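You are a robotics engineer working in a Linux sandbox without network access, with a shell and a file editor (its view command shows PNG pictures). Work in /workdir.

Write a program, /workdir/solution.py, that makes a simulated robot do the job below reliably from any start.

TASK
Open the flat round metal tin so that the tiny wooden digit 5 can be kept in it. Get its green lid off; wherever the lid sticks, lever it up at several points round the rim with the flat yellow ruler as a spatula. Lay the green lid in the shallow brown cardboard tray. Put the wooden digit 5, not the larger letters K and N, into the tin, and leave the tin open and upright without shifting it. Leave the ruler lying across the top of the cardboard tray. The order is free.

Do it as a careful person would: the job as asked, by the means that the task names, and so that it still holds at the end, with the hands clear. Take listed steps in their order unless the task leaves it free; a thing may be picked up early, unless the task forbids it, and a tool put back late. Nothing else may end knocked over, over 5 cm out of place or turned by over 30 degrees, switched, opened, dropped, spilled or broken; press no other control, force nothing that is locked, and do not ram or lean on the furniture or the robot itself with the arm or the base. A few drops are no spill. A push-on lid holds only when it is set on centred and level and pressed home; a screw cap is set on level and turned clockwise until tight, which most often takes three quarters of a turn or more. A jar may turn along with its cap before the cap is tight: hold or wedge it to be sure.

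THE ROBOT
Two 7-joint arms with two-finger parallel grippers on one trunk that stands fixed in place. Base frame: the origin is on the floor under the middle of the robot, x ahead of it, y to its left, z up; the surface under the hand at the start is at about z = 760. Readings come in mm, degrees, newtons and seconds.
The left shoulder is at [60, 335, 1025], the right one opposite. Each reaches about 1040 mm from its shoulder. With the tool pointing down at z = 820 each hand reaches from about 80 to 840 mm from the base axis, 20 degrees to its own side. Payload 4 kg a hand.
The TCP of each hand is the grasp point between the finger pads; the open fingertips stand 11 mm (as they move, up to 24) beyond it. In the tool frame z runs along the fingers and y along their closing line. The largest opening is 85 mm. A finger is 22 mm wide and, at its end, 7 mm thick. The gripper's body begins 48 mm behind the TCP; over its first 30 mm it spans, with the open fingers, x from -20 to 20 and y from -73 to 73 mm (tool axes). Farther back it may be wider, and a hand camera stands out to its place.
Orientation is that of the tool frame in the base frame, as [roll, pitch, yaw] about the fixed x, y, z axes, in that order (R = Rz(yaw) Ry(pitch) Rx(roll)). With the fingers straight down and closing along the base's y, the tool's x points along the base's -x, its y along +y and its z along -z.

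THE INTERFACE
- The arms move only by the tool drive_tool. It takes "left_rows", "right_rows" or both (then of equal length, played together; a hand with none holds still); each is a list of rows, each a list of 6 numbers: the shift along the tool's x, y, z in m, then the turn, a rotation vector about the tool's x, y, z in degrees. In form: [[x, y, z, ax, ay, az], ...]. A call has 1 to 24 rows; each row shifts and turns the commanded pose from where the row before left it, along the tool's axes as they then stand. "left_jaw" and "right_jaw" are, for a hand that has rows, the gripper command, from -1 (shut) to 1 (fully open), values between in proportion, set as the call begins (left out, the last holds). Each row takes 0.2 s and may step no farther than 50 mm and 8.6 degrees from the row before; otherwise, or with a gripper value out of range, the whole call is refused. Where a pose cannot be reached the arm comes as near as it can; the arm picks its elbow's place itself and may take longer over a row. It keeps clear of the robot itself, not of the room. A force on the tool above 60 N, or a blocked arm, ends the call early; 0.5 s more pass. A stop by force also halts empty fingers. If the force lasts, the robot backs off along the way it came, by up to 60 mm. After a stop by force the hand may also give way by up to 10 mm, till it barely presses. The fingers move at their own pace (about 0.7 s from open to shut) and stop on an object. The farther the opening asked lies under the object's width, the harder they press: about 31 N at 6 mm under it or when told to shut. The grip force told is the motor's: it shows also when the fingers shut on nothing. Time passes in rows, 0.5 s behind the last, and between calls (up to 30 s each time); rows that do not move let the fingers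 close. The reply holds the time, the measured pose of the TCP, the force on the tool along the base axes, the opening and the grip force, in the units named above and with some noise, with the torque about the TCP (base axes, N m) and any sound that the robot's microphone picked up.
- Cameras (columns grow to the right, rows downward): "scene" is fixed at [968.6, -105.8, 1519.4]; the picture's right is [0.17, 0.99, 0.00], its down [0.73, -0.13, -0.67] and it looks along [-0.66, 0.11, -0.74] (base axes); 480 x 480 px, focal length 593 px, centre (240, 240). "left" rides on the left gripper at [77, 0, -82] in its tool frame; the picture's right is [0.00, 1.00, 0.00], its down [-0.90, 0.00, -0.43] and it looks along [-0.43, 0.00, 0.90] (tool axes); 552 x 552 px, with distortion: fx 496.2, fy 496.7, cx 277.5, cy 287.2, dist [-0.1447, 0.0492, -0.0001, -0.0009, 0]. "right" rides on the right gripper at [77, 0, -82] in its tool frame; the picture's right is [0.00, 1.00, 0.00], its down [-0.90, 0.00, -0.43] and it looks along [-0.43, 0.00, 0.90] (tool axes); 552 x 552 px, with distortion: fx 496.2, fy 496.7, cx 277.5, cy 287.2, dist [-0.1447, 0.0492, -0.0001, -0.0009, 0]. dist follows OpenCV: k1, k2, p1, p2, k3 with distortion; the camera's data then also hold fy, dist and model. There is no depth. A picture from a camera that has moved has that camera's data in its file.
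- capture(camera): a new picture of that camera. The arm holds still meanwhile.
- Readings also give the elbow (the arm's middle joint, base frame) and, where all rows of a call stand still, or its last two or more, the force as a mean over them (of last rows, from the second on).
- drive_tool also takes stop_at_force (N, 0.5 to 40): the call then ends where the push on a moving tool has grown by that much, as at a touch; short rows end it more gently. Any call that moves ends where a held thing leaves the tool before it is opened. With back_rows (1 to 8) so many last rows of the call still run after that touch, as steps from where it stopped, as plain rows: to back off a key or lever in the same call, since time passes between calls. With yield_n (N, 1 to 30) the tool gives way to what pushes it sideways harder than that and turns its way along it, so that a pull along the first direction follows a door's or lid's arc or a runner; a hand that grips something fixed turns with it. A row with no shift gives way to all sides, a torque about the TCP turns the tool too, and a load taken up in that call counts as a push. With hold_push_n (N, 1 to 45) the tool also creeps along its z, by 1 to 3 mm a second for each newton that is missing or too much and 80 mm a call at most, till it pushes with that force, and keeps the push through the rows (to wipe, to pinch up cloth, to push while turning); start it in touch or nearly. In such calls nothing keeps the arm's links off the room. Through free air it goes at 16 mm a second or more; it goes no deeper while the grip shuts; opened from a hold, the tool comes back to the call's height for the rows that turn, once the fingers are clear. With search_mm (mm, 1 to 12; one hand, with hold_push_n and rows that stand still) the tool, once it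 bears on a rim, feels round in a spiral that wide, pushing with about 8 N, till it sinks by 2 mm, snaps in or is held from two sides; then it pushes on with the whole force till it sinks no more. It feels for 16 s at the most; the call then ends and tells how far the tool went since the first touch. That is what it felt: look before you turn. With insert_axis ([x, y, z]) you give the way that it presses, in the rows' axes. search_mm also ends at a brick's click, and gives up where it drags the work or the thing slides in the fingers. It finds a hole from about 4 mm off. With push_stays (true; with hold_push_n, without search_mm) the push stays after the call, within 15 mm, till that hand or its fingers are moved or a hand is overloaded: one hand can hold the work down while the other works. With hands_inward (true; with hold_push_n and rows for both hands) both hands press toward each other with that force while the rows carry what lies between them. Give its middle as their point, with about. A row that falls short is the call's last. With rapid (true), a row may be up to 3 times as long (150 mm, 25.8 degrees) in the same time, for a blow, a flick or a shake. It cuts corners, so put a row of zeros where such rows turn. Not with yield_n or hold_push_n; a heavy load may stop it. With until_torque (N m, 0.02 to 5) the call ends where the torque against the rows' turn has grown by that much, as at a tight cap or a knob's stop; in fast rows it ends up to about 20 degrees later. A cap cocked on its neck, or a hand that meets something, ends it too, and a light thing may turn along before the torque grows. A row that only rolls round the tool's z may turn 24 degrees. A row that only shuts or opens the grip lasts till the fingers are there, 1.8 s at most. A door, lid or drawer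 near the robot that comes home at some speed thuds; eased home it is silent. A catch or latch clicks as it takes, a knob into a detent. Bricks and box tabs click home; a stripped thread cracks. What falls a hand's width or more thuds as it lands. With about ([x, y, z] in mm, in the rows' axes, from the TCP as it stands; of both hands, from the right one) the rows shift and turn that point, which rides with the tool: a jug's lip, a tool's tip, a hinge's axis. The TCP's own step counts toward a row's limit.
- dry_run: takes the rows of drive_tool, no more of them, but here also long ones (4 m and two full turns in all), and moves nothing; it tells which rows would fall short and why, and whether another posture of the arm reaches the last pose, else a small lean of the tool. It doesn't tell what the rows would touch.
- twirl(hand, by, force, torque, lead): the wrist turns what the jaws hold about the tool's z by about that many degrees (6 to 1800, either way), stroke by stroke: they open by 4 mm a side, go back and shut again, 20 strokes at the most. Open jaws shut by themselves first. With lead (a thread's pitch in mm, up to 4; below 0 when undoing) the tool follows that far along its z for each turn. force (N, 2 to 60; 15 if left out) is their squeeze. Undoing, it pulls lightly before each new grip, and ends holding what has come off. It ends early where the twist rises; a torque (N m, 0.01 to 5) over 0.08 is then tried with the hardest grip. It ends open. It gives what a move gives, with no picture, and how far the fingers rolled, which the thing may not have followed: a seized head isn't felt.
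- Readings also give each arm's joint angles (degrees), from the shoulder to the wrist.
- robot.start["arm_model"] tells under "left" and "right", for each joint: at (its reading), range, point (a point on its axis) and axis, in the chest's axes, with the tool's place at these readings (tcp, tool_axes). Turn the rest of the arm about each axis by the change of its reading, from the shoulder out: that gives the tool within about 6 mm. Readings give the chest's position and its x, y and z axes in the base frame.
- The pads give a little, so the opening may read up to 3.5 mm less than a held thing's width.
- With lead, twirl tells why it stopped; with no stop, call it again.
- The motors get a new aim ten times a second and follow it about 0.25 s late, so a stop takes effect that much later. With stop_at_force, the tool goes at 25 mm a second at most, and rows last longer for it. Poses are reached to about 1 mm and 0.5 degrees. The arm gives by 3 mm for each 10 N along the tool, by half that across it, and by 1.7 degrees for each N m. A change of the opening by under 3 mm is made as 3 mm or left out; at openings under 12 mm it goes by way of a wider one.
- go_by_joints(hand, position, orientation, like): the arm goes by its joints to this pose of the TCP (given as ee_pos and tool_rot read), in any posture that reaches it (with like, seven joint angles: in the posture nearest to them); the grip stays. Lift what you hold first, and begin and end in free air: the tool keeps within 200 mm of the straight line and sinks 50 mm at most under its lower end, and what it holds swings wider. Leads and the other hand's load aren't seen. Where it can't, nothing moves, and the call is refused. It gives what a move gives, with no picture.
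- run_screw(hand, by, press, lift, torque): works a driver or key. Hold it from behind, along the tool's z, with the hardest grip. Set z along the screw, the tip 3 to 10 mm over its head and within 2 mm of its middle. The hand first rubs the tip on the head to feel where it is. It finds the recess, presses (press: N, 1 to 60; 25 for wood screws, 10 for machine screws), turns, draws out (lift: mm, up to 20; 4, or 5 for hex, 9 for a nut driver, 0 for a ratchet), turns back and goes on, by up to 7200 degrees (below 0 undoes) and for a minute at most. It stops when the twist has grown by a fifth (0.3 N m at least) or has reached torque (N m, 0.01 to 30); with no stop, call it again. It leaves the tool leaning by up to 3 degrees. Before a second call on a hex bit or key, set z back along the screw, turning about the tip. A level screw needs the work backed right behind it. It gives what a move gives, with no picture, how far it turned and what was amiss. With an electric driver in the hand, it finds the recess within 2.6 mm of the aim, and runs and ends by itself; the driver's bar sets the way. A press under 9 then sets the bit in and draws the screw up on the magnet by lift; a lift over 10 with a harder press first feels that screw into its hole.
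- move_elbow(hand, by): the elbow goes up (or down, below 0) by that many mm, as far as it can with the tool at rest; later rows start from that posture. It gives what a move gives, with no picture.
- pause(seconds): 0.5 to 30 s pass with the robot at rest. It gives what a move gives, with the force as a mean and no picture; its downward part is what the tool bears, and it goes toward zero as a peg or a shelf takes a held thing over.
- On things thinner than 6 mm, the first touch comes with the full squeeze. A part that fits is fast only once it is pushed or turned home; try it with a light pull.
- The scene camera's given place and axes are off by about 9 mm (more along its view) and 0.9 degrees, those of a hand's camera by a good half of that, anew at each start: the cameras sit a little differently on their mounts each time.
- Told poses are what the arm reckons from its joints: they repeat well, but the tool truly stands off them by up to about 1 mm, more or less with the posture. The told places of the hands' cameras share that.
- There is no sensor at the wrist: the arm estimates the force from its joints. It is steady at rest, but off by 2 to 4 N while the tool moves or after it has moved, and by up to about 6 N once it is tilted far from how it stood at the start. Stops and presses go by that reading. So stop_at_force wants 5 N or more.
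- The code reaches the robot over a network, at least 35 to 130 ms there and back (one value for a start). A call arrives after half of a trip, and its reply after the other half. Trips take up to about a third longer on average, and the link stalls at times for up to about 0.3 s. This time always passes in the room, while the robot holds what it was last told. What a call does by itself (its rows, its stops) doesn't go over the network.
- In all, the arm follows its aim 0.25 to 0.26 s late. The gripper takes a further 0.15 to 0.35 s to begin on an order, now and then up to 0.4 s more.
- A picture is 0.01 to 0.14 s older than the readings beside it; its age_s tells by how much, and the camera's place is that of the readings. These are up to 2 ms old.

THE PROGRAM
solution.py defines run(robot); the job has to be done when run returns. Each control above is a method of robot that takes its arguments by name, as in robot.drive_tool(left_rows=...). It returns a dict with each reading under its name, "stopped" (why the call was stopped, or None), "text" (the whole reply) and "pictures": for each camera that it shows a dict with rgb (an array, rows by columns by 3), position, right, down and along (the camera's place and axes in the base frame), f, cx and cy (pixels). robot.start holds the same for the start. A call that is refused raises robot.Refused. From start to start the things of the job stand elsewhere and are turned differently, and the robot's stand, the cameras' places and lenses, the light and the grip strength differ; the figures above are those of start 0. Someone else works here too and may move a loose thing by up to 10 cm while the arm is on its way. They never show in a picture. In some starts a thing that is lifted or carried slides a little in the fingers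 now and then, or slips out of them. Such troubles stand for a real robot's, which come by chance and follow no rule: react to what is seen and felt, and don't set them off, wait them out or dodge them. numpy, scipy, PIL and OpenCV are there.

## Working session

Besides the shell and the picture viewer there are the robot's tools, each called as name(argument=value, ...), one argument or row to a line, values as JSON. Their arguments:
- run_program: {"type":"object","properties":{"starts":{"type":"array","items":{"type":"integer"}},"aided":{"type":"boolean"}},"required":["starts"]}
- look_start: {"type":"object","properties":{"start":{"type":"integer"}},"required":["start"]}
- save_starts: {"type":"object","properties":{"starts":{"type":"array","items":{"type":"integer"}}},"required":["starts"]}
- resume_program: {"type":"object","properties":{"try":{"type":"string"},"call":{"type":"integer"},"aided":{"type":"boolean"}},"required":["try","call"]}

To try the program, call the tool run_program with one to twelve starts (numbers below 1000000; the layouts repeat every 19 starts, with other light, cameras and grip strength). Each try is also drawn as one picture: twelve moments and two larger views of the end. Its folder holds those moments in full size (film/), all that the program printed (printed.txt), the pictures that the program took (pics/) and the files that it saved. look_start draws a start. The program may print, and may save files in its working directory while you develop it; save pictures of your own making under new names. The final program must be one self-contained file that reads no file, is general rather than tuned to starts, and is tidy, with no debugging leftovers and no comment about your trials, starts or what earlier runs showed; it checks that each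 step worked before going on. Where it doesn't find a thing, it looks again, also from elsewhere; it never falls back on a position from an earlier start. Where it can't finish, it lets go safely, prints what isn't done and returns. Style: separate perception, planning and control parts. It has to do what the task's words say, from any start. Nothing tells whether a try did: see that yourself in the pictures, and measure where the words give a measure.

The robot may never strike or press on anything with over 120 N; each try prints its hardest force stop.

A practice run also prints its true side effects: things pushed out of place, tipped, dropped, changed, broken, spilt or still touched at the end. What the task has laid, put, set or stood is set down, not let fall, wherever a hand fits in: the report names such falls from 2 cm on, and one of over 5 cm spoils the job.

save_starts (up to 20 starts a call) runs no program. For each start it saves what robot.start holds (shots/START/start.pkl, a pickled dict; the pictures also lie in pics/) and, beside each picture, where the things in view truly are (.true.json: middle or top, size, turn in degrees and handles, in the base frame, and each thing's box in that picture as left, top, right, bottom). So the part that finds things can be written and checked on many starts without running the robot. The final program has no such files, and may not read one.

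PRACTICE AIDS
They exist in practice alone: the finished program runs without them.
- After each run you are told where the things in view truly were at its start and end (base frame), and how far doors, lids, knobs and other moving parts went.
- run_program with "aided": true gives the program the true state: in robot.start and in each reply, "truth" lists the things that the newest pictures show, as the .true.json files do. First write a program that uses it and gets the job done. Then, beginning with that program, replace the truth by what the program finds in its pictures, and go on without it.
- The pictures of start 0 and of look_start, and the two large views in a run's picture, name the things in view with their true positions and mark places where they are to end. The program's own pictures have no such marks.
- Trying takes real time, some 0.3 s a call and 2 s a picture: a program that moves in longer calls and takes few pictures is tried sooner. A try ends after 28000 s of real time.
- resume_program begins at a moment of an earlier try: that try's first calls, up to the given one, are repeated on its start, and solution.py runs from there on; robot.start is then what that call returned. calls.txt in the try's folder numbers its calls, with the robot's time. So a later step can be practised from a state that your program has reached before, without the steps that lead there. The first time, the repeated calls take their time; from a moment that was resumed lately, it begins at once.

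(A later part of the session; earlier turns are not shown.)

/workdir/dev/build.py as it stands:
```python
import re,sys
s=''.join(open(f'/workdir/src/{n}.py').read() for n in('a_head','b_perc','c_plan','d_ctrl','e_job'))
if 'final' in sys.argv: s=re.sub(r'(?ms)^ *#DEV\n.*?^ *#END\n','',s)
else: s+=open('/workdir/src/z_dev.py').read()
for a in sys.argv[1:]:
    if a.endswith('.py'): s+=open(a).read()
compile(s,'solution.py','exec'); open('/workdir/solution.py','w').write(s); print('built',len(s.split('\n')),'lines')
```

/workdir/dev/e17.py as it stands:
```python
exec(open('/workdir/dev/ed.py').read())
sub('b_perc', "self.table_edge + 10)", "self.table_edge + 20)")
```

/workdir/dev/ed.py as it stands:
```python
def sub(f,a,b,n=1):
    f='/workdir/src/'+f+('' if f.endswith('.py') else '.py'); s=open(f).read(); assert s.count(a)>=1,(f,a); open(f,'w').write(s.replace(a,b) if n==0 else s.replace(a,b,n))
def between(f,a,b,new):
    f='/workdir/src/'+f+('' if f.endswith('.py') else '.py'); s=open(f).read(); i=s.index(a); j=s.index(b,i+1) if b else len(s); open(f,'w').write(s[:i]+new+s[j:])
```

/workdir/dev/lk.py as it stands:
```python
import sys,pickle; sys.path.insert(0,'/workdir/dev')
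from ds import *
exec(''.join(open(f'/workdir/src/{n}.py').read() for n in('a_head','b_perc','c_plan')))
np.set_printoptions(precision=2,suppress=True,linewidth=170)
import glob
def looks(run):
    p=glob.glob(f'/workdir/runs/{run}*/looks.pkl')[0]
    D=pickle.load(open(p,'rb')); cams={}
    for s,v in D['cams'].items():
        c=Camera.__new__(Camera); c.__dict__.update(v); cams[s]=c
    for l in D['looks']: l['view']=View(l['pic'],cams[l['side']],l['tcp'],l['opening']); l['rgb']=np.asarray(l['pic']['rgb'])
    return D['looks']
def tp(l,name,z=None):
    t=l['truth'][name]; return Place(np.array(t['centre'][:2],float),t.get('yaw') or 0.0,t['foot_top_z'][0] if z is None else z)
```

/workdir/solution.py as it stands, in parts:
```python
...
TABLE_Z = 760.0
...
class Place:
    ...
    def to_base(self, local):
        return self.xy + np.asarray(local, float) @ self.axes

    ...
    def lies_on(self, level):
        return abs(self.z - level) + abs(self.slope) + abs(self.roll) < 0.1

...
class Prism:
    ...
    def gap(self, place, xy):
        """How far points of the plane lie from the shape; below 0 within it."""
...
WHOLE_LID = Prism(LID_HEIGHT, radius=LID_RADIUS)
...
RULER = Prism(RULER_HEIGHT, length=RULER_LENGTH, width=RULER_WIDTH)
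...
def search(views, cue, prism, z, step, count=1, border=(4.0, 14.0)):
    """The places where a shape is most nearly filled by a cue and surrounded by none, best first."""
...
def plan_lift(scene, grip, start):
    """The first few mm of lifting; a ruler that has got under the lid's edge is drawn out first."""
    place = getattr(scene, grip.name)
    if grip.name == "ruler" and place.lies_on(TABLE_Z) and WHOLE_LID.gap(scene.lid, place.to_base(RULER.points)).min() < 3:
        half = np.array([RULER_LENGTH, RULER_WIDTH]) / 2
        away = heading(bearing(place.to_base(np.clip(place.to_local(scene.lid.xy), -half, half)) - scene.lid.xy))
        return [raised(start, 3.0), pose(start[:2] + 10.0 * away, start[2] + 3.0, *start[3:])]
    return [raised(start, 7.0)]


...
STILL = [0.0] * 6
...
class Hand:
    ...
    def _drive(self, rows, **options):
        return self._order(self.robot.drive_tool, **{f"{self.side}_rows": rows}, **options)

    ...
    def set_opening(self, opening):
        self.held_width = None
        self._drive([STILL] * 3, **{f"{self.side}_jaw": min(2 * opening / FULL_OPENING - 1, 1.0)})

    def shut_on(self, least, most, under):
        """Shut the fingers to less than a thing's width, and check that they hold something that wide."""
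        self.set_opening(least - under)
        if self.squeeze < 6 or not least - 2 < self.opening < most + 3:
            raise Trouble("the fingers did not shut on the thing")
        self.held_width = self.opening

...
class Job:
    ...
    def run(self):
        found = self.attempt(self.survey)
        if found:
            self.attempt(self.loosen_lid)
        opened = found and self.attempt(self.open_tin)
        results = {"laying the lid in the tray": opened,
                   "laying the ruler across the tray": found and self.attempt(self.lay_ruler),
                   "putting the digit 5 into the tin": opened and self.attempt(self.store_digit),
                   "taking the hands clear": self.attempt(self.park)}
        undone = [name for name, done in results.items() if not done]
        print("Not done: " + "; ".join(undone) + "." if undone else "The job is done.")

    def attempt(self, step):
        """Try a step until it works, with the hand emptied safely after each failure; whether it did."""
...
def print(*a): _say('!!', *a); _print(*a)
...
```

```bash
cd /workdir && cat dev/moves.py; for s in 51 54 59; do echo == $s; python3 dev/moves.py 017_start$s 'needle tin'; done; for s in 59 60; do echo == $s; grep -B12 -A3 'did not shut' runs/017_start$s/log.txt | cut -c1-230; done
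```

```text
import sys,pickle,glob,numpy as np
# print when things' true places changed between looks
d=glob.glob(f'/workdir/runs/{sys.argv[1]}')[0]; L=pickle.load(open(d+'/looks.pkl','rb'))['looks']
for name in sys.argv[2:]:
    last=None
    for i,l in enumerate(L):
        t=l['truth'].get(name)
        if t and (t['centre'],t.get('yaw'))!=last: print(name,'look',i,'call',l['n'],t['centre'],t.get('yaw')); last=(t['centre'],t.get('yaw'))
== 51
needle tin look 0 call 6 [570.0, 0.0, 768.0] 90.0
needle tin look 28 call 96 [571.0, -3.0, 768.0] 90.0
needle tin look 41 call 166 [572.0, -2.0, 768.0] 91.0
== 54
needle tin look 0 call 6 [470.0, 50.0, 768.0] 90.0
needle tin look 27 call 92 [471.0, 46.0, 768.0] 91.0
needle tin look 29 call 102 [471.0, 47.0, 768.0] 91.0
needle tin look 52 call 213 [471.0, 47.0, 768.0] 92.0
== 59
needle tin look 0 call 6 [470.0, 50.0, 768.0] 90.0
needle tin look 47 call 203 [469.0, 52.0, 768.0] 90.0
== 59
145 t=331 close_in l n=13 p=[513.3, 208.5, 864.4] yaw=32.2 F=[1.7, -1.6, 1.5] w=40.2 g=0.1 j=[38, 36, 36, 98, -25, 54, -24]  
146 t=333 close_in l n=3 p=[513.8, 209.2, 864.4] yaw=32.2 F=[1.0, -1.1, 1.2] w=21.1 g=0.1 j=[38, 36, 36, 98, -25, 54, -24]  
147 look #38
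    track_digit P(514.0,208.3,yaw 120.0,z 760.0)   wooden digit five=[514.0, 208.0],119.0,t0,z[760.0, 763.0]
148 t=335 close_in l n=2 p=[513.6, 208.2, 822.7] yaw=29.9 F=[0.5, 0.5, 0.4] w=21.1 g=0.0 j=[36, 40, 32, 100, -28, 48, -20]  
149 t=337 close_in l n=7 p=[514.7, 208.5, 797.7] yaw=29.9 F=[1.4, -0.7, 1.0] w=21.1 g=0.0 j=[36, 43, 32, 101, -31, 45, -18]  
150 look #39
    track_digit P(514.4,208.3,yaw 120.0,z 760.0)   wooden digit five=[514.0, 208.0],119.0,t0,z[760.0, 763.0]
151 t=339 take l n=3 p=[514.5, 208.6, 789.9] yaw=29.9 F=[-0.3, 0.9, 0.8] w=21.1 g=0.0 j=[35, 44, 32, 101, -31, 45, -18]  
152 t=342 take l n=14 p=[514.0, 208.1, 784.4] yaw=30.2 F=[0.4, 0.7, 0.4] w=21.1 g=0.0 j=[35, 44, 31, 102, -32, 43, -17] stopped in row 10 (left hand): the force on the tool changed by as muc 
153 t=343 take l n=2 p=[514.0, 208.0, 784.3] yaw=30.2 F=[-0.1, 1.0, 2.5] w=21.1 g=0.1 j=[35, 44, 31, 102, -32, 43, -17]  
154 t=349 take l n=3 p=[514.2, 208.3, 784.5] yaw=30.2 F=[0.4, 1.4, 3.1] w=14.0 g=5.3 j=[35, 44, 32, 102, -32, 43, -17]  
!! Trouble: the fingers did not shut on the thing
155 t=351 withdraw l n=3 p=[514.5, 207.9, 784.4] yaw=30.2 F=[1.0, -0.3, 2.9] w=18.7 g=0.0 j=[35, 44, 31, 102, -32, 43, -17]  
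156 t=353 withdraw l n=5 p=[514.4, 208.4, 795.5] yaw=30.2 F=[1.6, -0.4, -1.4] w=18.7 g=0.0 j=[36, 43, 32, 101, -31, 45, -18]  
157 t=354 withdraw l n=4 p=[514.1, 208.2, 845.0] yaw=30.2 F=[0.6, 0.2, -1.2] w=18.7 g=0.1 j=[37, 38, 35, 99, -27, 51, -21]  
== 60
159 t=300 close_in l n=10 p=[394.7, 208.6, 865.1] yaw=9.9 F=[-0.1, 1.3, 0.9] w=85.3 g=0.1 j=[44, 23, 32, 119, -18, 42, -10]  
160 t=303 close_in l n=3 p=[394.8, 208.8, 865.3] yaw=9.9 F=[-0.1, 1.2, 1.0] w=20.9 g=0.0 j=[44, 23, 32, 119, -18, 42, -10]  
161 look #42
    track_digit P(395.1,208.4,yaw 100.0,z 760.0)   wooden digit five=[394.0, 209.0],99.0,t0,z[760.0, 763.0]
162 t=304 close_in l n=2 p=[394.9, 208.6, 821.9] yaw=9.9 F=[0.4, 0.8, -2.1] w=20.9 g=0.0 j=[40, 29, 28, 122, -23, 34, -6]  
163 t=306 close_in l n=6 p=[395.1, 209.0, 797.5] yaw=10.4 F=[0.4, 0.7, -0.2] w=20.9 g=0.0 j=[38, 32, 25, 123, -26, 30, -4]  
164 look #43
    track_digit P(395.1,208.8,yaw 100.0,z 760.0)   wooden digit five=[394.0, 209.0],99.0,t0,z[760.0, 763.0]
165 t=308 take l n=3 p=[395.4, 208.3, 790.7] yaw=9.8 F=[0.6, -0.3, -0.7] w=20.9 g=0.1 j=[37, 33, 24, 123, -27, 29, -3]  
166 t=311 take l n=15 p=[395.6, 207.6, 784.6] yaw=9.8 F=[0.4, 0.3, 0.0] w=20.9 g=0.0 j=[36, 34, 23, 124, -28, 28, -2] stopped in row 8 (left hand): the force on the tool changed by as much 
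167 t=312 take l n=2 p=[395.7, 207.5, 784.5] yaw=9.8 F=[-0.2, 0.6, 2.5] w=20.9 g=0.2 j=[36, 34, 23, 124, -28, 28, -2]  
168 t=314 take l n=3 p=[396.4, 207.3, 786.9] yaw=9.8 F=[0.0, -0.5, 9.0] w=10.7 g=0.3 j=[36, 33, 23, 124, -27, 28, -2]  
!! Trouble: the fingers did not shut on the thing
169 t=316 withdraw l n=5 p=[395.4, 208.3, 795.4] yaw=9.8 F=[0.1, 0.3, -0.9] w=10.4 g=0.1 j=[37, 32, 24, 123, -26, 29, -3]  
170 t=318 withdraw l n=4 p=[395.1, 207.8, 844.9] yaw=9.9 F=[1.5, 1.0, -0.6] w=10.4 g=0.1 j=[43, 26, 30, 121, -20, 38, -10]  
171 t=321 look_from l n=13 p=[411.6, 173.4, 970.2] yaw=-65.9 F=[-0.9, 2.4, -0.2] w=10.4 g=0.0 j=[37, 15, 17, 104, -5, 61, 48]  
```

```bash
cd /workdir && awk '$1>=84 && $1<=97 || /^    /' runs/017_start54/log.txt | sed -n '/^ 84/,/^ 97/p' | cut -c1-250; echo; sed -n '/^ 86/,/^ 99/p' runs/017_start51/log.txt | cut -c1-250; echo; sed -n '/^19[0-9]/,$p' runs/017_start59/log.txt | cut -c1-230
```

```text
 84 t=206 put_down l n=7 p=[475.6, 157.7, 788.1] yaw=-94.7 F=[1.9, 0.6, -0.5] w=33.9 g=22.0 j=[17, 40, -10, 104, 14, 38, 59]  
 85 t=209 put_down l n=8 p=[475.5, 158.4, 783.6] yaw=-94.7 F=[2.2, 0.9, 0.0] w=33.9 g=22.2 j=[17, 40, -10, 104, 14, 37, 59] stopped in row 8 (left hand): the force on the tool changed by as much 
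 86 t=210 put_down l n=3 p=[475.5, 158.3, 783.5] yaw=-94.7 F=[2.1, 0.8, 0.3] w=40.0 g=0.2 j=[17, 40, -10, 104, 14, 37, 59]  
 87 t=212 withdraw l n=5 p=[475.1, 158.4, 795.7] yaw=-94.7 F=[0.9, 0.8, -0.5] w=40.0 g=0.0 j=[17, 39, -11, 104, 14, 39, 59]  
 88 t=214 withdraw l n=4 p=[475.1, 158.0, 844.8] yaw=-94.7 F=[1.5, 1.0, 1.6] w=40.0 g=0.0 j=[15, 34, -12, 101, 12, 46, 60]  
    plan_lid_transfer (G(r,[0. 0.],turn 180,w 66.0,d -1.0),P(420.7,-145.2,yaw -360.0,z 764.0))   
 89 t=217 park l n=10 p=[450.2, 480.7, 979.9] yaw=-50.0 F=[1.3, 0.6, 1.2] w=40.0 g=0.0 j=[-21, 18, 0, 97, 0, 65, 72]  
 90 t=220 close_in r n=14 p=[468.9, 50.7, 864.5] yaw=0.0 F=[-0.1, -0.7, 0.3] w=85.1 g=0.0 j=[51, 43, 15, 78, -12, 60, -34]  
 91 t=222 close_in r n=3 p=[468.9, 50.4, 864.6] yaw=0.0 F=[-0.1, -0.7, 0.3] w=80.4 g=0.0 j=[51, 43, 15, 78, -12, 60, -34]  
 92 look #27
    track_lid P(471.1,46.8,yaw -0.0,z 771.0)   tin lid=[470.0, 47.0],91.0,t0,z[771.0, 780.0]
 93 t=224 close_in r n=2 p=[470.9, 46.0, 832.4] yaw=0.0 F=[0.5, -0.5, 0.8] w=80.1 g=0.0 j=[51, 46, 16, 80, -13, 56, -32]  
 94 t=226 close_in r n=7 p=[471.3, 47.4, 807.5] yaw=0.0 F=[-0.3, 0.1, 0.1] w=80.1 g=0.0 j=[51, 48, 15, 81, -14, 53, -32]  
 95 look #28
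    track_lid P(471.2,46.5,yaw -0.0,z 771.0)   tin lid=[470.0, 47.0],91.0,t0,z[771.0, 780.0]
 96 t=228 take r n=3 p=[471.7, 46.1, 799.9] yaw=0.0 F=[-0.3, -0.6, 1.6] w=80.1 g=0.0 j=[51, 48, 15, 81, -14, 52, -32]  
 97 t=230 take r n=6 p=[471.0, 47.2, 790.2] yaw=0.0 F=[-0.4, -0.4, -0.3] w=80.4 g=0.1 j=[50, 49, 15, 82, -14, 51, -32]  

 86 t=215 put_down l n=9 p=[589.7, 100.5, 783.2] yaw=15.2 F=[-0.2, 0.9, 5.5] w=34.1 g=25.0 j=[30, 52, 13, 77, -13, 53, -29]  
 87 t=217 put_down l n=3 p=[589.6, 100.6, 783.3] yaw=15.2 F=[0.4, 0.6, 1.4] w=40.0 g=0.1 j=[30, 52, 13, 77, -13, 53, -29]  
 88 t=219 withdraw l n=5 p=[589.5, 100.7, 793.6] yaw=15.2 F=[0.0, -0.5, -1.5] w=40.0 g=0.0 j=[30, 51, 13, 76, -13, 55, -30]  
 89 t=221 withdraw l n=4 p=[589.0, 100.4, 844.3] yaw=15.2 F=[1.5, -0.3, -1.0] w=40.0 g=0.1 j=[30, 47, 14, 74, -12, 60, -30]  
    plan_lid_transfer (G(r,[0. 0.],turn 190,w 66.0,d -1.0),P(506.6,-166.1,yaw -363.1,z 764.0))   
 90 t=224 park l n=12 p=[450.8, 480.2, 981.1] yaw=-49.8 F=[0.7, 0.2, -0.4] w=40.0 g=0.1 j=[-30, 19, -12, 96, 4, 65, 67]  
 91 t=228 close_in r n=14 p=[571.6, -2.6, 864.4] yaw=9.9 F=[-0.6, 1.0, 0.0] w=85.1 g=0.2 j=[39, 49, 14, 65, -11, 67, -16]  
 92 t=229 close_in r n=3 p=[571.5, -2.8, 864.7] yaw=9.9 F=[-0.6, 1.0, 0.1] w=80.1 g=0.1 j=[39, 49, 14, 65, -11, 67, -16]  
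 93 look #27
    track_lid P(571.4,-1.6,yaw -0.0,z 771.0)   tin lid=[571.0, -2.0],90.0,t5,z[769.0, 786.0]
 94 t=231 close_in r n=2 p=[570.8, -1.8, 831.7] yaw=9.9 F=[0.3, 1.0, 1.3] w=80.1 g=0.1 j=[39, 52, 13, 66, -12, 63, -15]  
 95 t=233 close_in r n=6 p=[570.9, -1.6, 807.8] yaw=9.9 F=[0.4, 0.2, 1.5] w=80.1 g=0.1 j=[38, 53, 13, 68, -12, 60, -15]  
 96 look #28
    track_lid P(570.9,-1.8,yaw -0.0,z 771.0)   tin lid=[571.0, -2.0],90.0,t5,z[769.0, 786.0]
 97 t=235 take r n=3 p=[571.3, -1.3, 800.4] yaw=10.4 F=[1.3, 1.1, 0.5] w=80.3 g=0.1 j=[39, 54, 12, 68, -12, 59, -15]  
 98 t=237 take r n=6 p=[571.8, -1.9, 789.2] yaw=9.9 F=[0.9, 1.0, 0.6] w=80.1 g=0.0 j=[39, 55, 12, 68, -12, 58, -15]  
 99 t=239 take r n=3 p=[571.9, -1.9, 789.5] yaw=9.9 F=[0.9, 1.0, 0.7] w=65.6 g=25.1 j=[39, 55, 12, 68, -12, 58, -15]  

190 t=421 take l n=5 p=[508.2, 186.7, 790.5] yaw=41.8 F=[-0.2, 0.5, -0.5] w=14.0 g=20.0 j=[39, 44, 34, 102, -33, 45, -30]  
191 t=423 carry l n=6 p=[508.0, 186.2, 820.0] yaw=41.8 F=[0.6, 1.8, -0.8] w=14.0 g=21.3 j=[40, 41, 35, 100, -30, 48, -32]  
192 t=426 carry l n=13 p=[471.0, 51.2, 818.8] yaw=41.8 F=[-0.3, 1.4, -0.6] w=14.0 g=20.6 j=[56, 44, 35, 95, -30, 51, -50]  
193 look #46
    find_open_tin P(469.8,51.0,yaw 0.0,z 760.0)   needle tin=[470.0, 50.0],90.0,t0,z[760.0, 775.0]
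194 t=428 store_digit l n=4 p=[469.7, 50.7, 806.4] yaw=41.8 F=[1.3, 0.4, 0.1] w=14.0 g=21.0 j=[56, 45, 36, 96, -32, 50, -49]  
195 t=430 store_digit l n=4 p=[469.9, 50.7, 793.2] yaw=41.8 F=[0.5, -0.5, 2.3] w=14.0 g=21.0 j=[55, 46, 35, 96, -33, 48, -48]  
196 t=432 store_digit l n=8 p=[469.8, 50.9, 788.3] yaw=41.8 F=[0.3, 0.9, 5.1] w=14.0 g=21.1 j=[55, 46, 34, 96, -34, 48, -48]  
197 t=433 store_digit l n=2 p=[469.8, 50.9, 788.3] yaw=41.8 F=[0.7, 0.7, 3.5] w=14.0 g=20.4 j=[55, 46, 34, 96, -34, 48, -48]  
198 t=435 store_digit l n=3 p=[470.2, 50.6, 788.2] yaw=41.8 F=[1.0, -0.4, 3.0] w=16.8 g=0.1 j=[55, 47, 34, 96, -34, 48, -48]  
199 t=437 withdraw l n=5 p=[470.0, 51.0, 799.7] yaw=41.8 F=[0.8, 0.3, -2.5] w=17.2 g=0.0 j=[56, 46, 35, 96, -33, 49, -48]  
200 t=438 withdraw l n=4 p=[469.4, 51.1, 845.1] yaw=41.8 F=[-0.7, -0.1, -0.7] w=17.2 g=0.0 j=[57, 41, 37, 94, -29, 55, -51]  
201 t=442 look_from l n=14 p=[427.7, 80.4, 849.5] yaw=-34.7 F=[0.6, -0.5, -0.6] w=17.2 g=0.0 j=[46, 32, 18, 104, -13, 46, 13]  
202 t=444 look_from l n=3 p=[427.7, 80.4, 849.7] yaw=-34.6 F=[0.4, -0.7, -0.6] w=85.0 g=0.1 j=[46, 32, 18, 104, -13, 46, 13]  
203 look #47
    find_open_tin P(468.7,52.1,yaw 0.0,z 760.0)   needle tin=[469.0, 52.0],90.0,t0,z[760.0, 775.0]
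    digit_in_tin True  0.89 wooden digit five=[469.0, 52.0],132.0,t0,z[764.0, 767.0]
204 t=448 park l n=12 p=[450.0, 480.0, 979.6] yaw=-50.0 F=[0.6, 0.5, 0.7] w=85.0 g=0.1 j=[-2, 19, 27, 97, -10, 66, 81]  
!! The job is done.
```

```bash
cd /workdir && sed -n '/^ 56/,/^ 83/p' runs/017_start54/log.txt | cut -c1-250; echo; sed -n '/^ 73/,/^ 85/p' runs/017_start51/log.txt | cut -c1-250
```

```text
 56 t=147 carry l n=6 p=[451.0, 204.1, 818.2] yaw=-54.0 F=[0.8, 0.2, -1.6] w=33.9 g=21.7 j=[20, 34, 1, 109, 1, 40, 34]  
 57 t=152 carry l n=24 p=[410.8, 156.6, 817.9] yaw=24.9 F=[1.2, 0.5, 0.5] w=33.9 g=22.2 j=[38, 32, 20, 114, -20, 40, -31]  
 58 t=155 carry l n=11 p=[388.1, 11.5, 818.1] yaw=24.9 F=[1.1, 1.3, -0.7] w=33.9 g=22.9 j=[56, 38, 21, 101, -21, 46, -48]  
 59 look #20
    track_lid P(469.9,50.1,yaw -0.0,z 771.0)   tin lid=[470.0, 50.0],90.0,t0,z[771.0, 780.0]
    track_held_ruler P(111.8,-0.6,yaw -0.3,z -24.3,sl 0.1,ro 0.0)   ruler=[286.0, -35.0],25.0,t3,z[792.0, 813.0]
 60 t=158 lever_lid l n=11 p=[389.0, 13.4, 800.1] yaw=25.3 F=[1.6, 0.6, -1.0] w=33.9 g=22.9 j=[50, 40, 17, 101, -25, 47, -43]  
 61 t=160 lever_lid l n=4 p=[396.4, 15.8, 793.7] yaw=24.9 F=[0.9, 0.8, -0.3] w=33.9 g=22.8 j=[49, 42, 17, 99, -25, 47, -43]  
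 62 look #21
    track_lid P(469.7,50.3,yaw -0.0,z 771.0)   tin lid=[470.0, 50.0],90.0,t0,z[771.0, 780.0]
    track_held_ruler P(111.8,-0.6,yaw -0.3,z -24.3,sl 0.0,ro 0.0)   ruler=[294.0, -31.0],25.0,t8,z[765.0, 811.0]
 63 t=163 prise l n=9 p=[405.2, 20.2, 794.1] yaw=24.8 F=[0.3, 1.3, -0.6] w=33.9 g=22.5 j=[48, 42, 17, 99, -25, 47, -42]  
 64 t=165 prise l n=5 p=[404.2, 19.0, 799.1] yaw=25.2 F=[0.2, 0.8, 0.2] w=33.9 g=22.4 j=[51, 41, 19, 100, -23, 46, -44]  
 65 look #22 tin lid=[470.0, 50.0],90.0,t4,z[769.0, 786.0] needle tin=[470.0, 50.0],90.0,t0,z[760.0, 775.0] ruler=[302.0, -29.0],25.0,t5,z[772.0, 803.0]
 66 t=168 prise l n=11 p=[392.6, 14.8, 793.2] yaw=25.2 F=[1.4, 1.0, 0.4] w=33.9 g=21.8 j=[49, 41, 16, 100, -25, 46, -43]  
 67 t=174 lever_lid l n=24 p=[396.3, 100.8, 800.1] yaw=-35.3 F=[0.5, 0.9, 0.2] w=33.9 g=22.1 j=[38, 38, 6, 105, -5, 46, 6]  
 68 t=176 lever_lid l n=4 p=[404.4, 96.6, 794.3] yaw=-35.2 F=[0.6, 0.5, 0.8] w=33.9 g=22.7 j=[38, 39, 6, 103, -5, 46, 6]  
 69 t=177 lever_lid l n=2 p=[403.5, 96.7, 793.7] yaw=-34.7 F=[1.2, 0.6, 1.2] w=33.9 g=22.6 j=[38, 39, 6, 103, -5, 46, 5]  
 70 look #23
    track_lid P(468.3,50.7,yaw 0.0,z 771.0)   tin lid=[470.0, 50.0],90.0,t4,z[769.0, 785.0]
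    track_held_ruler P(112.3,-0.7,yaw -0.3,z -24.8,sl -0.1,ro 0.0)   ruler=[311.0, 161.0],-35.0,t8,z[764.0, 811.0]
 71 t=180 prise l n=8 p=[410.0, 91.6, 793.8] yaw=-34.7 F=[1.1, 0.6, 1.0] w=33.9 g=22.3 j=[38, 40, 6, 102, -5, 47, 5]  
 72 t=181 prise l n=5 p=[409.6, 92.3, 798.3] yaw=-35.3 F=[1.5, 0.1, 0.1] w=33.9 g=21.9 j=[38, 38, 6, 104, -5, 43, 6]  
 73 look #24 tin lid=[470.0, 50.0],90.0,t4,z[769.0, 785.0] needle tin=[470.0, 50.0],90.0,t0,z[760.0, 775.0] ruler=[318.0, 157.0],-35.0,t5,z[771.0, 803.0]
 74 t=184 prise l n=11 p=[399.5, 98.3, 794.3] yaw=-35.2 F=[1.7, 0.8, -0.2] w=33.9 g=22.1 j=[38, 39, 6, 104, -5, 45, 6]  
 75 t=190 lever_lid l n=23 p=[475.7, 139.5, 800.4] yaw=-94.7 F=[1.2, 0.0, -0.3] w=33.9 g=22.5 j=[26, 40, -6, 100, 16, 45, 52]  
 76 t=191 lever_lid l n=4 p=[475.4, 130.2, 793.5] yaw=-95.2 F=[1.5, 0.6, 0.3] w=33.9 g=22.0 j=[27, 42, -6, 99, 16, 45, 52]  
 77 look #25
    track_lid P(469.6,50.1,yaw 0.0,z 771.0)   tin lid=[470.0, 50.0],91.0,t0,z[771.0, 780.0]
    track_held_ruler P(111.6,-0.4,yaw -0.2,z -28.4,sl -1.9,ro 0.0)   ruler=[486.0, 243.0],-95.0,t6,z[765.0, 804.0]
 78 t=194 prise l n=9 p=[476.8, 120.9, 793.9] yaw=-95.2 F=[1.4, 1.3, 0.0] w=33.9 g=22.3 j=[28, 42, -6, 97, 17, 47, 50]  
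 79 t=196 prise l n=5 p=[476.2, 121.6, 799.3] yaw=-94.8 F=[1.1, -0.4, 0.5] w=33.9 g=22.6 j=[26, 41, -7, 98, 16, 45, 52]  
 80 look #26 tin lid=[470.0, 50.0],90.0,t4,z[770.0, 785.0] needle tin=[470.0, 50.0],90.0,t0,z[760.0, 775.0] ruler=[486.0, 234.0],-95.0,t5,z[772.0, 803.0]
 81 t=200 prise l n=11 p=[476.1, 133.3, 793.9] yaw=-94.8 F=[1.2, 0.0, 1.4] w=33.9 g=22.7 j=[27, 42, -6, 98, 17, 46, 51]  
    plan_put_down P(485.3,268.9,yaw 85.3,z 760.0)   
 82 t=202 carry l n=5 p=[476.9, 133.6, 818.8] yaw=-94.8 F=[0.7, -0.2, 0.3] w=33.9 g=22.4 j=[19, 38, -11, 101, 12, 43, 58]  
 83 t=204 carry l n=5 p=[475.4, 158.2, 817.5] yaw=-94.7 F=[1.1, -0.1, 0.2] w=33.9 g=22.2 j=[16, 37, -11, 103, 13, 42, 60]  

 73 t=188 prise l n=5 p=[515.5, 44.0, 798.9] yaw=-39.9 F=[0.1, 0.8, 0.1] w=34.1 g=24.5 j=[32, 49, 0, 79, 1, 57, 7]  
 74 look #24 tin lid=[571.0, -2.0],90.0,t5,z[768.0, 786.0] needle tin=[570.0, 0.0],90.0,t0,z[760.0, 775.0] ruler=[429.0, 117.0],-40.0,t5,z[772.0, 802.0]
 75 t=191 prise l n=12 p=[505.6, 50.4, 793.8] yaw=-40.0 F=[1.2, -1.6, 0.3] w=34.1 g=25.5 j=[33, 50, 0, 78, 1, 60, 7]  
 76 t=195 lever_lid l n=16 p=[484.5, -25.8, 799.8] yaw=14.8 F=[0.1, 1.6, 1.4] w=34.1 g=24.8 j=[42, 51, 10, 76, -16, 60, -41]  
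 77 t=197 lever_lid l n=4 p=[493.6, -23.4, 794.3] yaw=15.3 F=[-2.6, -0.7, 1.8] w=34.1 g=24.9 j=[40, 52, 10, 74, -16, 61, -40]  
 78 look #25
    track_lid P(570.5,-2.6,yaw -0.0,z 771.0)   tin lid=[571.0, -3.0],91.0,t0,z[771.0, 780.0]
    track_held_ruler P(111.8,-0.3,yaw -0.0,z -24.5,sl -0.1,ro 0.0)   ruler=[385.0, -53.0],15.0,t8,z[765.0, 812.0]
 79 t=199 prise l n=8 p=[501.4, -21.8, 793.4] yaw=14.8 F=[-0.7, -1.0, 0.5] w=34.1 g=25.0 j=[40, 52, 10, 73, -16, 61, -40]  
 80 t=201 prise l n=5 p=[500.8, -21.1, 799.7] yaw=14.8 F=[-0.4, -0.8, -0.4] w=34.1 g=25.1 j=[42, 51, 11, 75, -14, 59, -42]  
 81 look #26 tin lid=[571.0, -2.0],90.0,t5,z[769.0, 786.0] needle tin=[570.0, 0.0],90.0,t0,z[760.0, 775.0] ruler=[392.0, -50.0],15.0,t5,z[773.0, 802.0]
 82 t=205 prise l n=12 p=[489.3, -24.7, 793.9] yaw=15.1 F=[1.3, 1.7, -0.1] w=34.1 g=25.0 j=[41, 52, 10, 75, -16, 60, -41]  
    plan_put_down P(482.1,71.3,yaw 195.1,z 760.0)   
 83 t=207 carry l n=6 p=[488.6, -25.2, 818.2] yaw=15.2 F=[-0.8, 0.3, -1.2] w=34.1 g=25.1 j=[47, 46, 14, 81, -12, 54, -46]  
 84 t=210 carry l n=14 p=[589.5, 100.6, 817.5] yaw=15.3 F=[0.1, 0.6, 2.5] w=34.1 g=24.9 j=[30, 49, 13, 75, -11, 57, -31]  
 85 t=213 put_down l n=7 p=[589.1, 100.4, 788.3] yaw=15.2 F=[-0.2, 0.8, 1.4] w=34.1 g=25.2 j=[30, 51, 13, 77, -13, 53, -29]  
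```

```bash
cd /workdir && for d in runs/01[3-7]_start*; do [ -f $d/log.txt ] && echo -n "$(basename $d): " && grep -E 'look #[0-9]+ tin lid' $d/log.txt | sed -E 's/.*tin lid=\[[^]]*\],[-0-9.]+,(t[0-9]+),z\[([0-9.]+), ([0-9.]+)\].*needle tin=\[[^]]*\],[-0-9.]+,(t[0-9]+).*/\1,\3,\4/' | tr '\n' ' ' && echo; done
```

```text
013_start21: t4,784.0,t0 t5,786.0,t0 t4,785.0,t0 
013_start22: t3,784.0,t0 t4,785.0,t0 t4,785.0,t0 
014_start29: t5,786.0,t0 t5,786.0,t0 t4,785.0,t0 
014_start30: t4,785.0,t0 t5,786.0,t0 t6,786.0,t0 
014_start31: t5,786.0,t0 t5,786.0,t0 t4,785.0,t0 t5,785.0,t0 
014_start32: t4,785.0,t0 t5,786.0,t0 t4,785.0,t0 
014_start33: t4,784.0,t0 t4,785.0,t0 t4,784.0,t0 
014_start34: t4,785.0,t0 t5,786.0,t0 t5,786.0,t0 
014_start35: t4,785.0,t0 t5,786.0,t0 t4,785.0,t0 
014_start36: 
014_start37: t5,785.0,t0 t5,786.0,t0 t4,785.0,t0 
015_start36: t4,785.0,t0 t5,786.0,t0 t4,785.0,t0 
015_start38: t4,784.0,t0 t5,786.0,t0 t5,786.0,t0 
015_start39: 
015_start40: t4,785.0,t0 t5,786.0,t0 t4,785.0,t0 
015_start41: t5,785.0,t0 t5,787.0,t0 t6,787.0,t0 
015_start42: t4,784.0,t0 t3,784.0,t0 t4,784.0,t0 
015_start43: t5,786.0,t0 t6,787.0,t0 t4,785.0,t0 
015_start44: t3,784.0,t0 t4,785.0,t0 t3,784.0,t0 
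015_start45: t4,784.0,t0 t5,786.0,t0 t5,786.0,t0 
015_start46: t5,786.0,t0 t5,786.0,t0 t4,784.0,t0 
015_start47: t4,785.0,t0 t5,786.0,t0 t5,785.0,t0 
015_start48: t4,785.0,t0 t5,786.0,t0 t6,787.0,t0 
016_start39: t4,784.0,t0 t6,787.0,t0 t4,785.0,t0 
016_start43: t5,785.0,t0 t5,786.0,t0 t4,784.0,t0 
016_start46: t5,786.0,t0 t5,786.0,t0 t4,785.0,t0 
016_start47: t4,785.0,t0 t5,786.0,t0 t6,786.0,t0 
017_start49: t3,784.0,t0 t4,785.0,t0 t4,785.0,t0 
017_start51: t4,785.0,t0 t5,786.0,t0 t5,786.0,t0 
017_start52: t5,785.0,t0 t4,785.0,t0 t4,785.0,t0 
017_start53: t3,784.0,t0 t4,785.0,t0 t4,785.0,t0 
017_start54: t4,786.0,t0 t4,785.0,t0 t4,785.0,t0 
017_start55: t4,785.0,t0 t4,785.0,t0 t5,785.0,t0 t5,785.0,t0 
017_start56: t4,785.0,t0 t5,785.0,t0 t4,785.0,t0 
017_start57: t3,784.0,t0 t4,785.0,t0 t4,785.0,t0 
017_start59: t3,784.0,t0 t5,785.0,t0 t3,784.0,t0 
017_start60: t5,786.0,t0 t5,786.0,t0 t3,784.0,t0 
```

```bash
cd /workdir && cat > dev/e18.py <<'EOF'
exec(open('/workdir/dev/ed.py').read())
sub('d_ctrl', '''        self.set_opening(least - under)
''', '''        self.set_opening(least - under)
        if self.squeeze < 12:        # the grip may still be building up
            self._drive([STILL] * 4)
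''')
between('e_job', '''        results = {"laying''', '''        undone =''', '''        laid = found and self.attempt(self.lay_ruler)
        stored = opened and self.attempt(self.store_digit)
        self.scene.unsure.add("ruler")       # it may have been disturbed since
        laid = laid and self.attempt(self.lay_ruler)
        results = {"laying the lid in the tray": opened, "putting the digit 5 into the tin": stored,
                   "laying the ruler across the tray": laid, "taking the hands clear": self.attempt(self.park)}
''')
EOF
python3 dev/e18.py && python3 dev/build.py final && python3 - <<'EOF'
import ast,re,collections
s=open('/workdir/solution.py').read(); t=ast.parse(s)
names=set()
for n in ast.walk(t):
    if isinstance(n,(ast.FunctionDef,ast.ClassDef)): names.add(n.name)
    if isinstance(n,ast.Name) and isinstance(n.ctx,ast.Store): names.add(n.id)
    if isinstance(n,ast.Attribute) and isinstance(n.ctx,ast.Store): names.add(n.attr)
    if isinstance(n,ast.alias): names.add((n.asname or n.name).split('.')[0])
    if isinstance(n,ast.arg): names.add(n.arg)
print([n for n in names if len(re.findall(r'\b'+n+r'\b',s))<2])
print([(i+1,len(l)) for i,l in enumerate(s.split('\n')) if len(l)>120])
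print([l for l in s.split('\n') if re.search(r'DEV|truth|start \d|trial|open\(',l)])
EOF
python3 dev/replay.py 017 | cut -c1-400
```

```text
built 1488 lines
[]
[(855, 123)]
[]
track_ruler 56 fail 0 med [0.37 0.   0.   0.  ] max [1.5 0.  0.  0. ]
track_lid 60 fail 0 med [0.67 0.   0.   0.  ] max [1.4 0.  0.  0. ]
find_open_tin 36 fail 0 med [0.74 0.   0.   0.  ] max [1.9 0.  0.  0. ]
find_loose_lid 10 fail 0 med [0.58 1.37 3.2  0.77] max [1.4 2.2 4.8 1.6]
find_loose_ruler 19 fail 0 med [0.71 0.49 0.08 2.43] max [1.7 1.2 0.3 5.5]
track_digit 32 fail 2 med [0.62 0.   0.   0.  ] max [1.7 0.  0.  0. ]
[('017_start49', 39, 'track_digit', 'N'), ('017_start53', 39, 'track_digit', 'N')]
```

```bash
cd /workdir && cat > dev/e19.py <<'EOF'
exec(open('/workdir/dev/ed.py').read())
sub('c_plan', '''    if grip.name == "ruler" and place.lies_on(TABLE_Z) and WHOLE_LID.gap(scene.lid, place.to_base(RULER.points)).min() < 3:
''', '''    flat_ruler = grip.name == "ruler" and place.lies_on(TABLE_Z)
    if flat_ruler and WHOLE_LID.gap(scene.lid, place.to_base(RULER.points)).min() < 3:
''')
EOF
python3 dev/e19.py && python3 dev/build.py final && rm -rf src_v3 && cp -r src src_v3 && md5sum solution.py
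```

```text
built 1489 lines
889b576a2083c84a1b680f4f37f4a84b  solution.py
```

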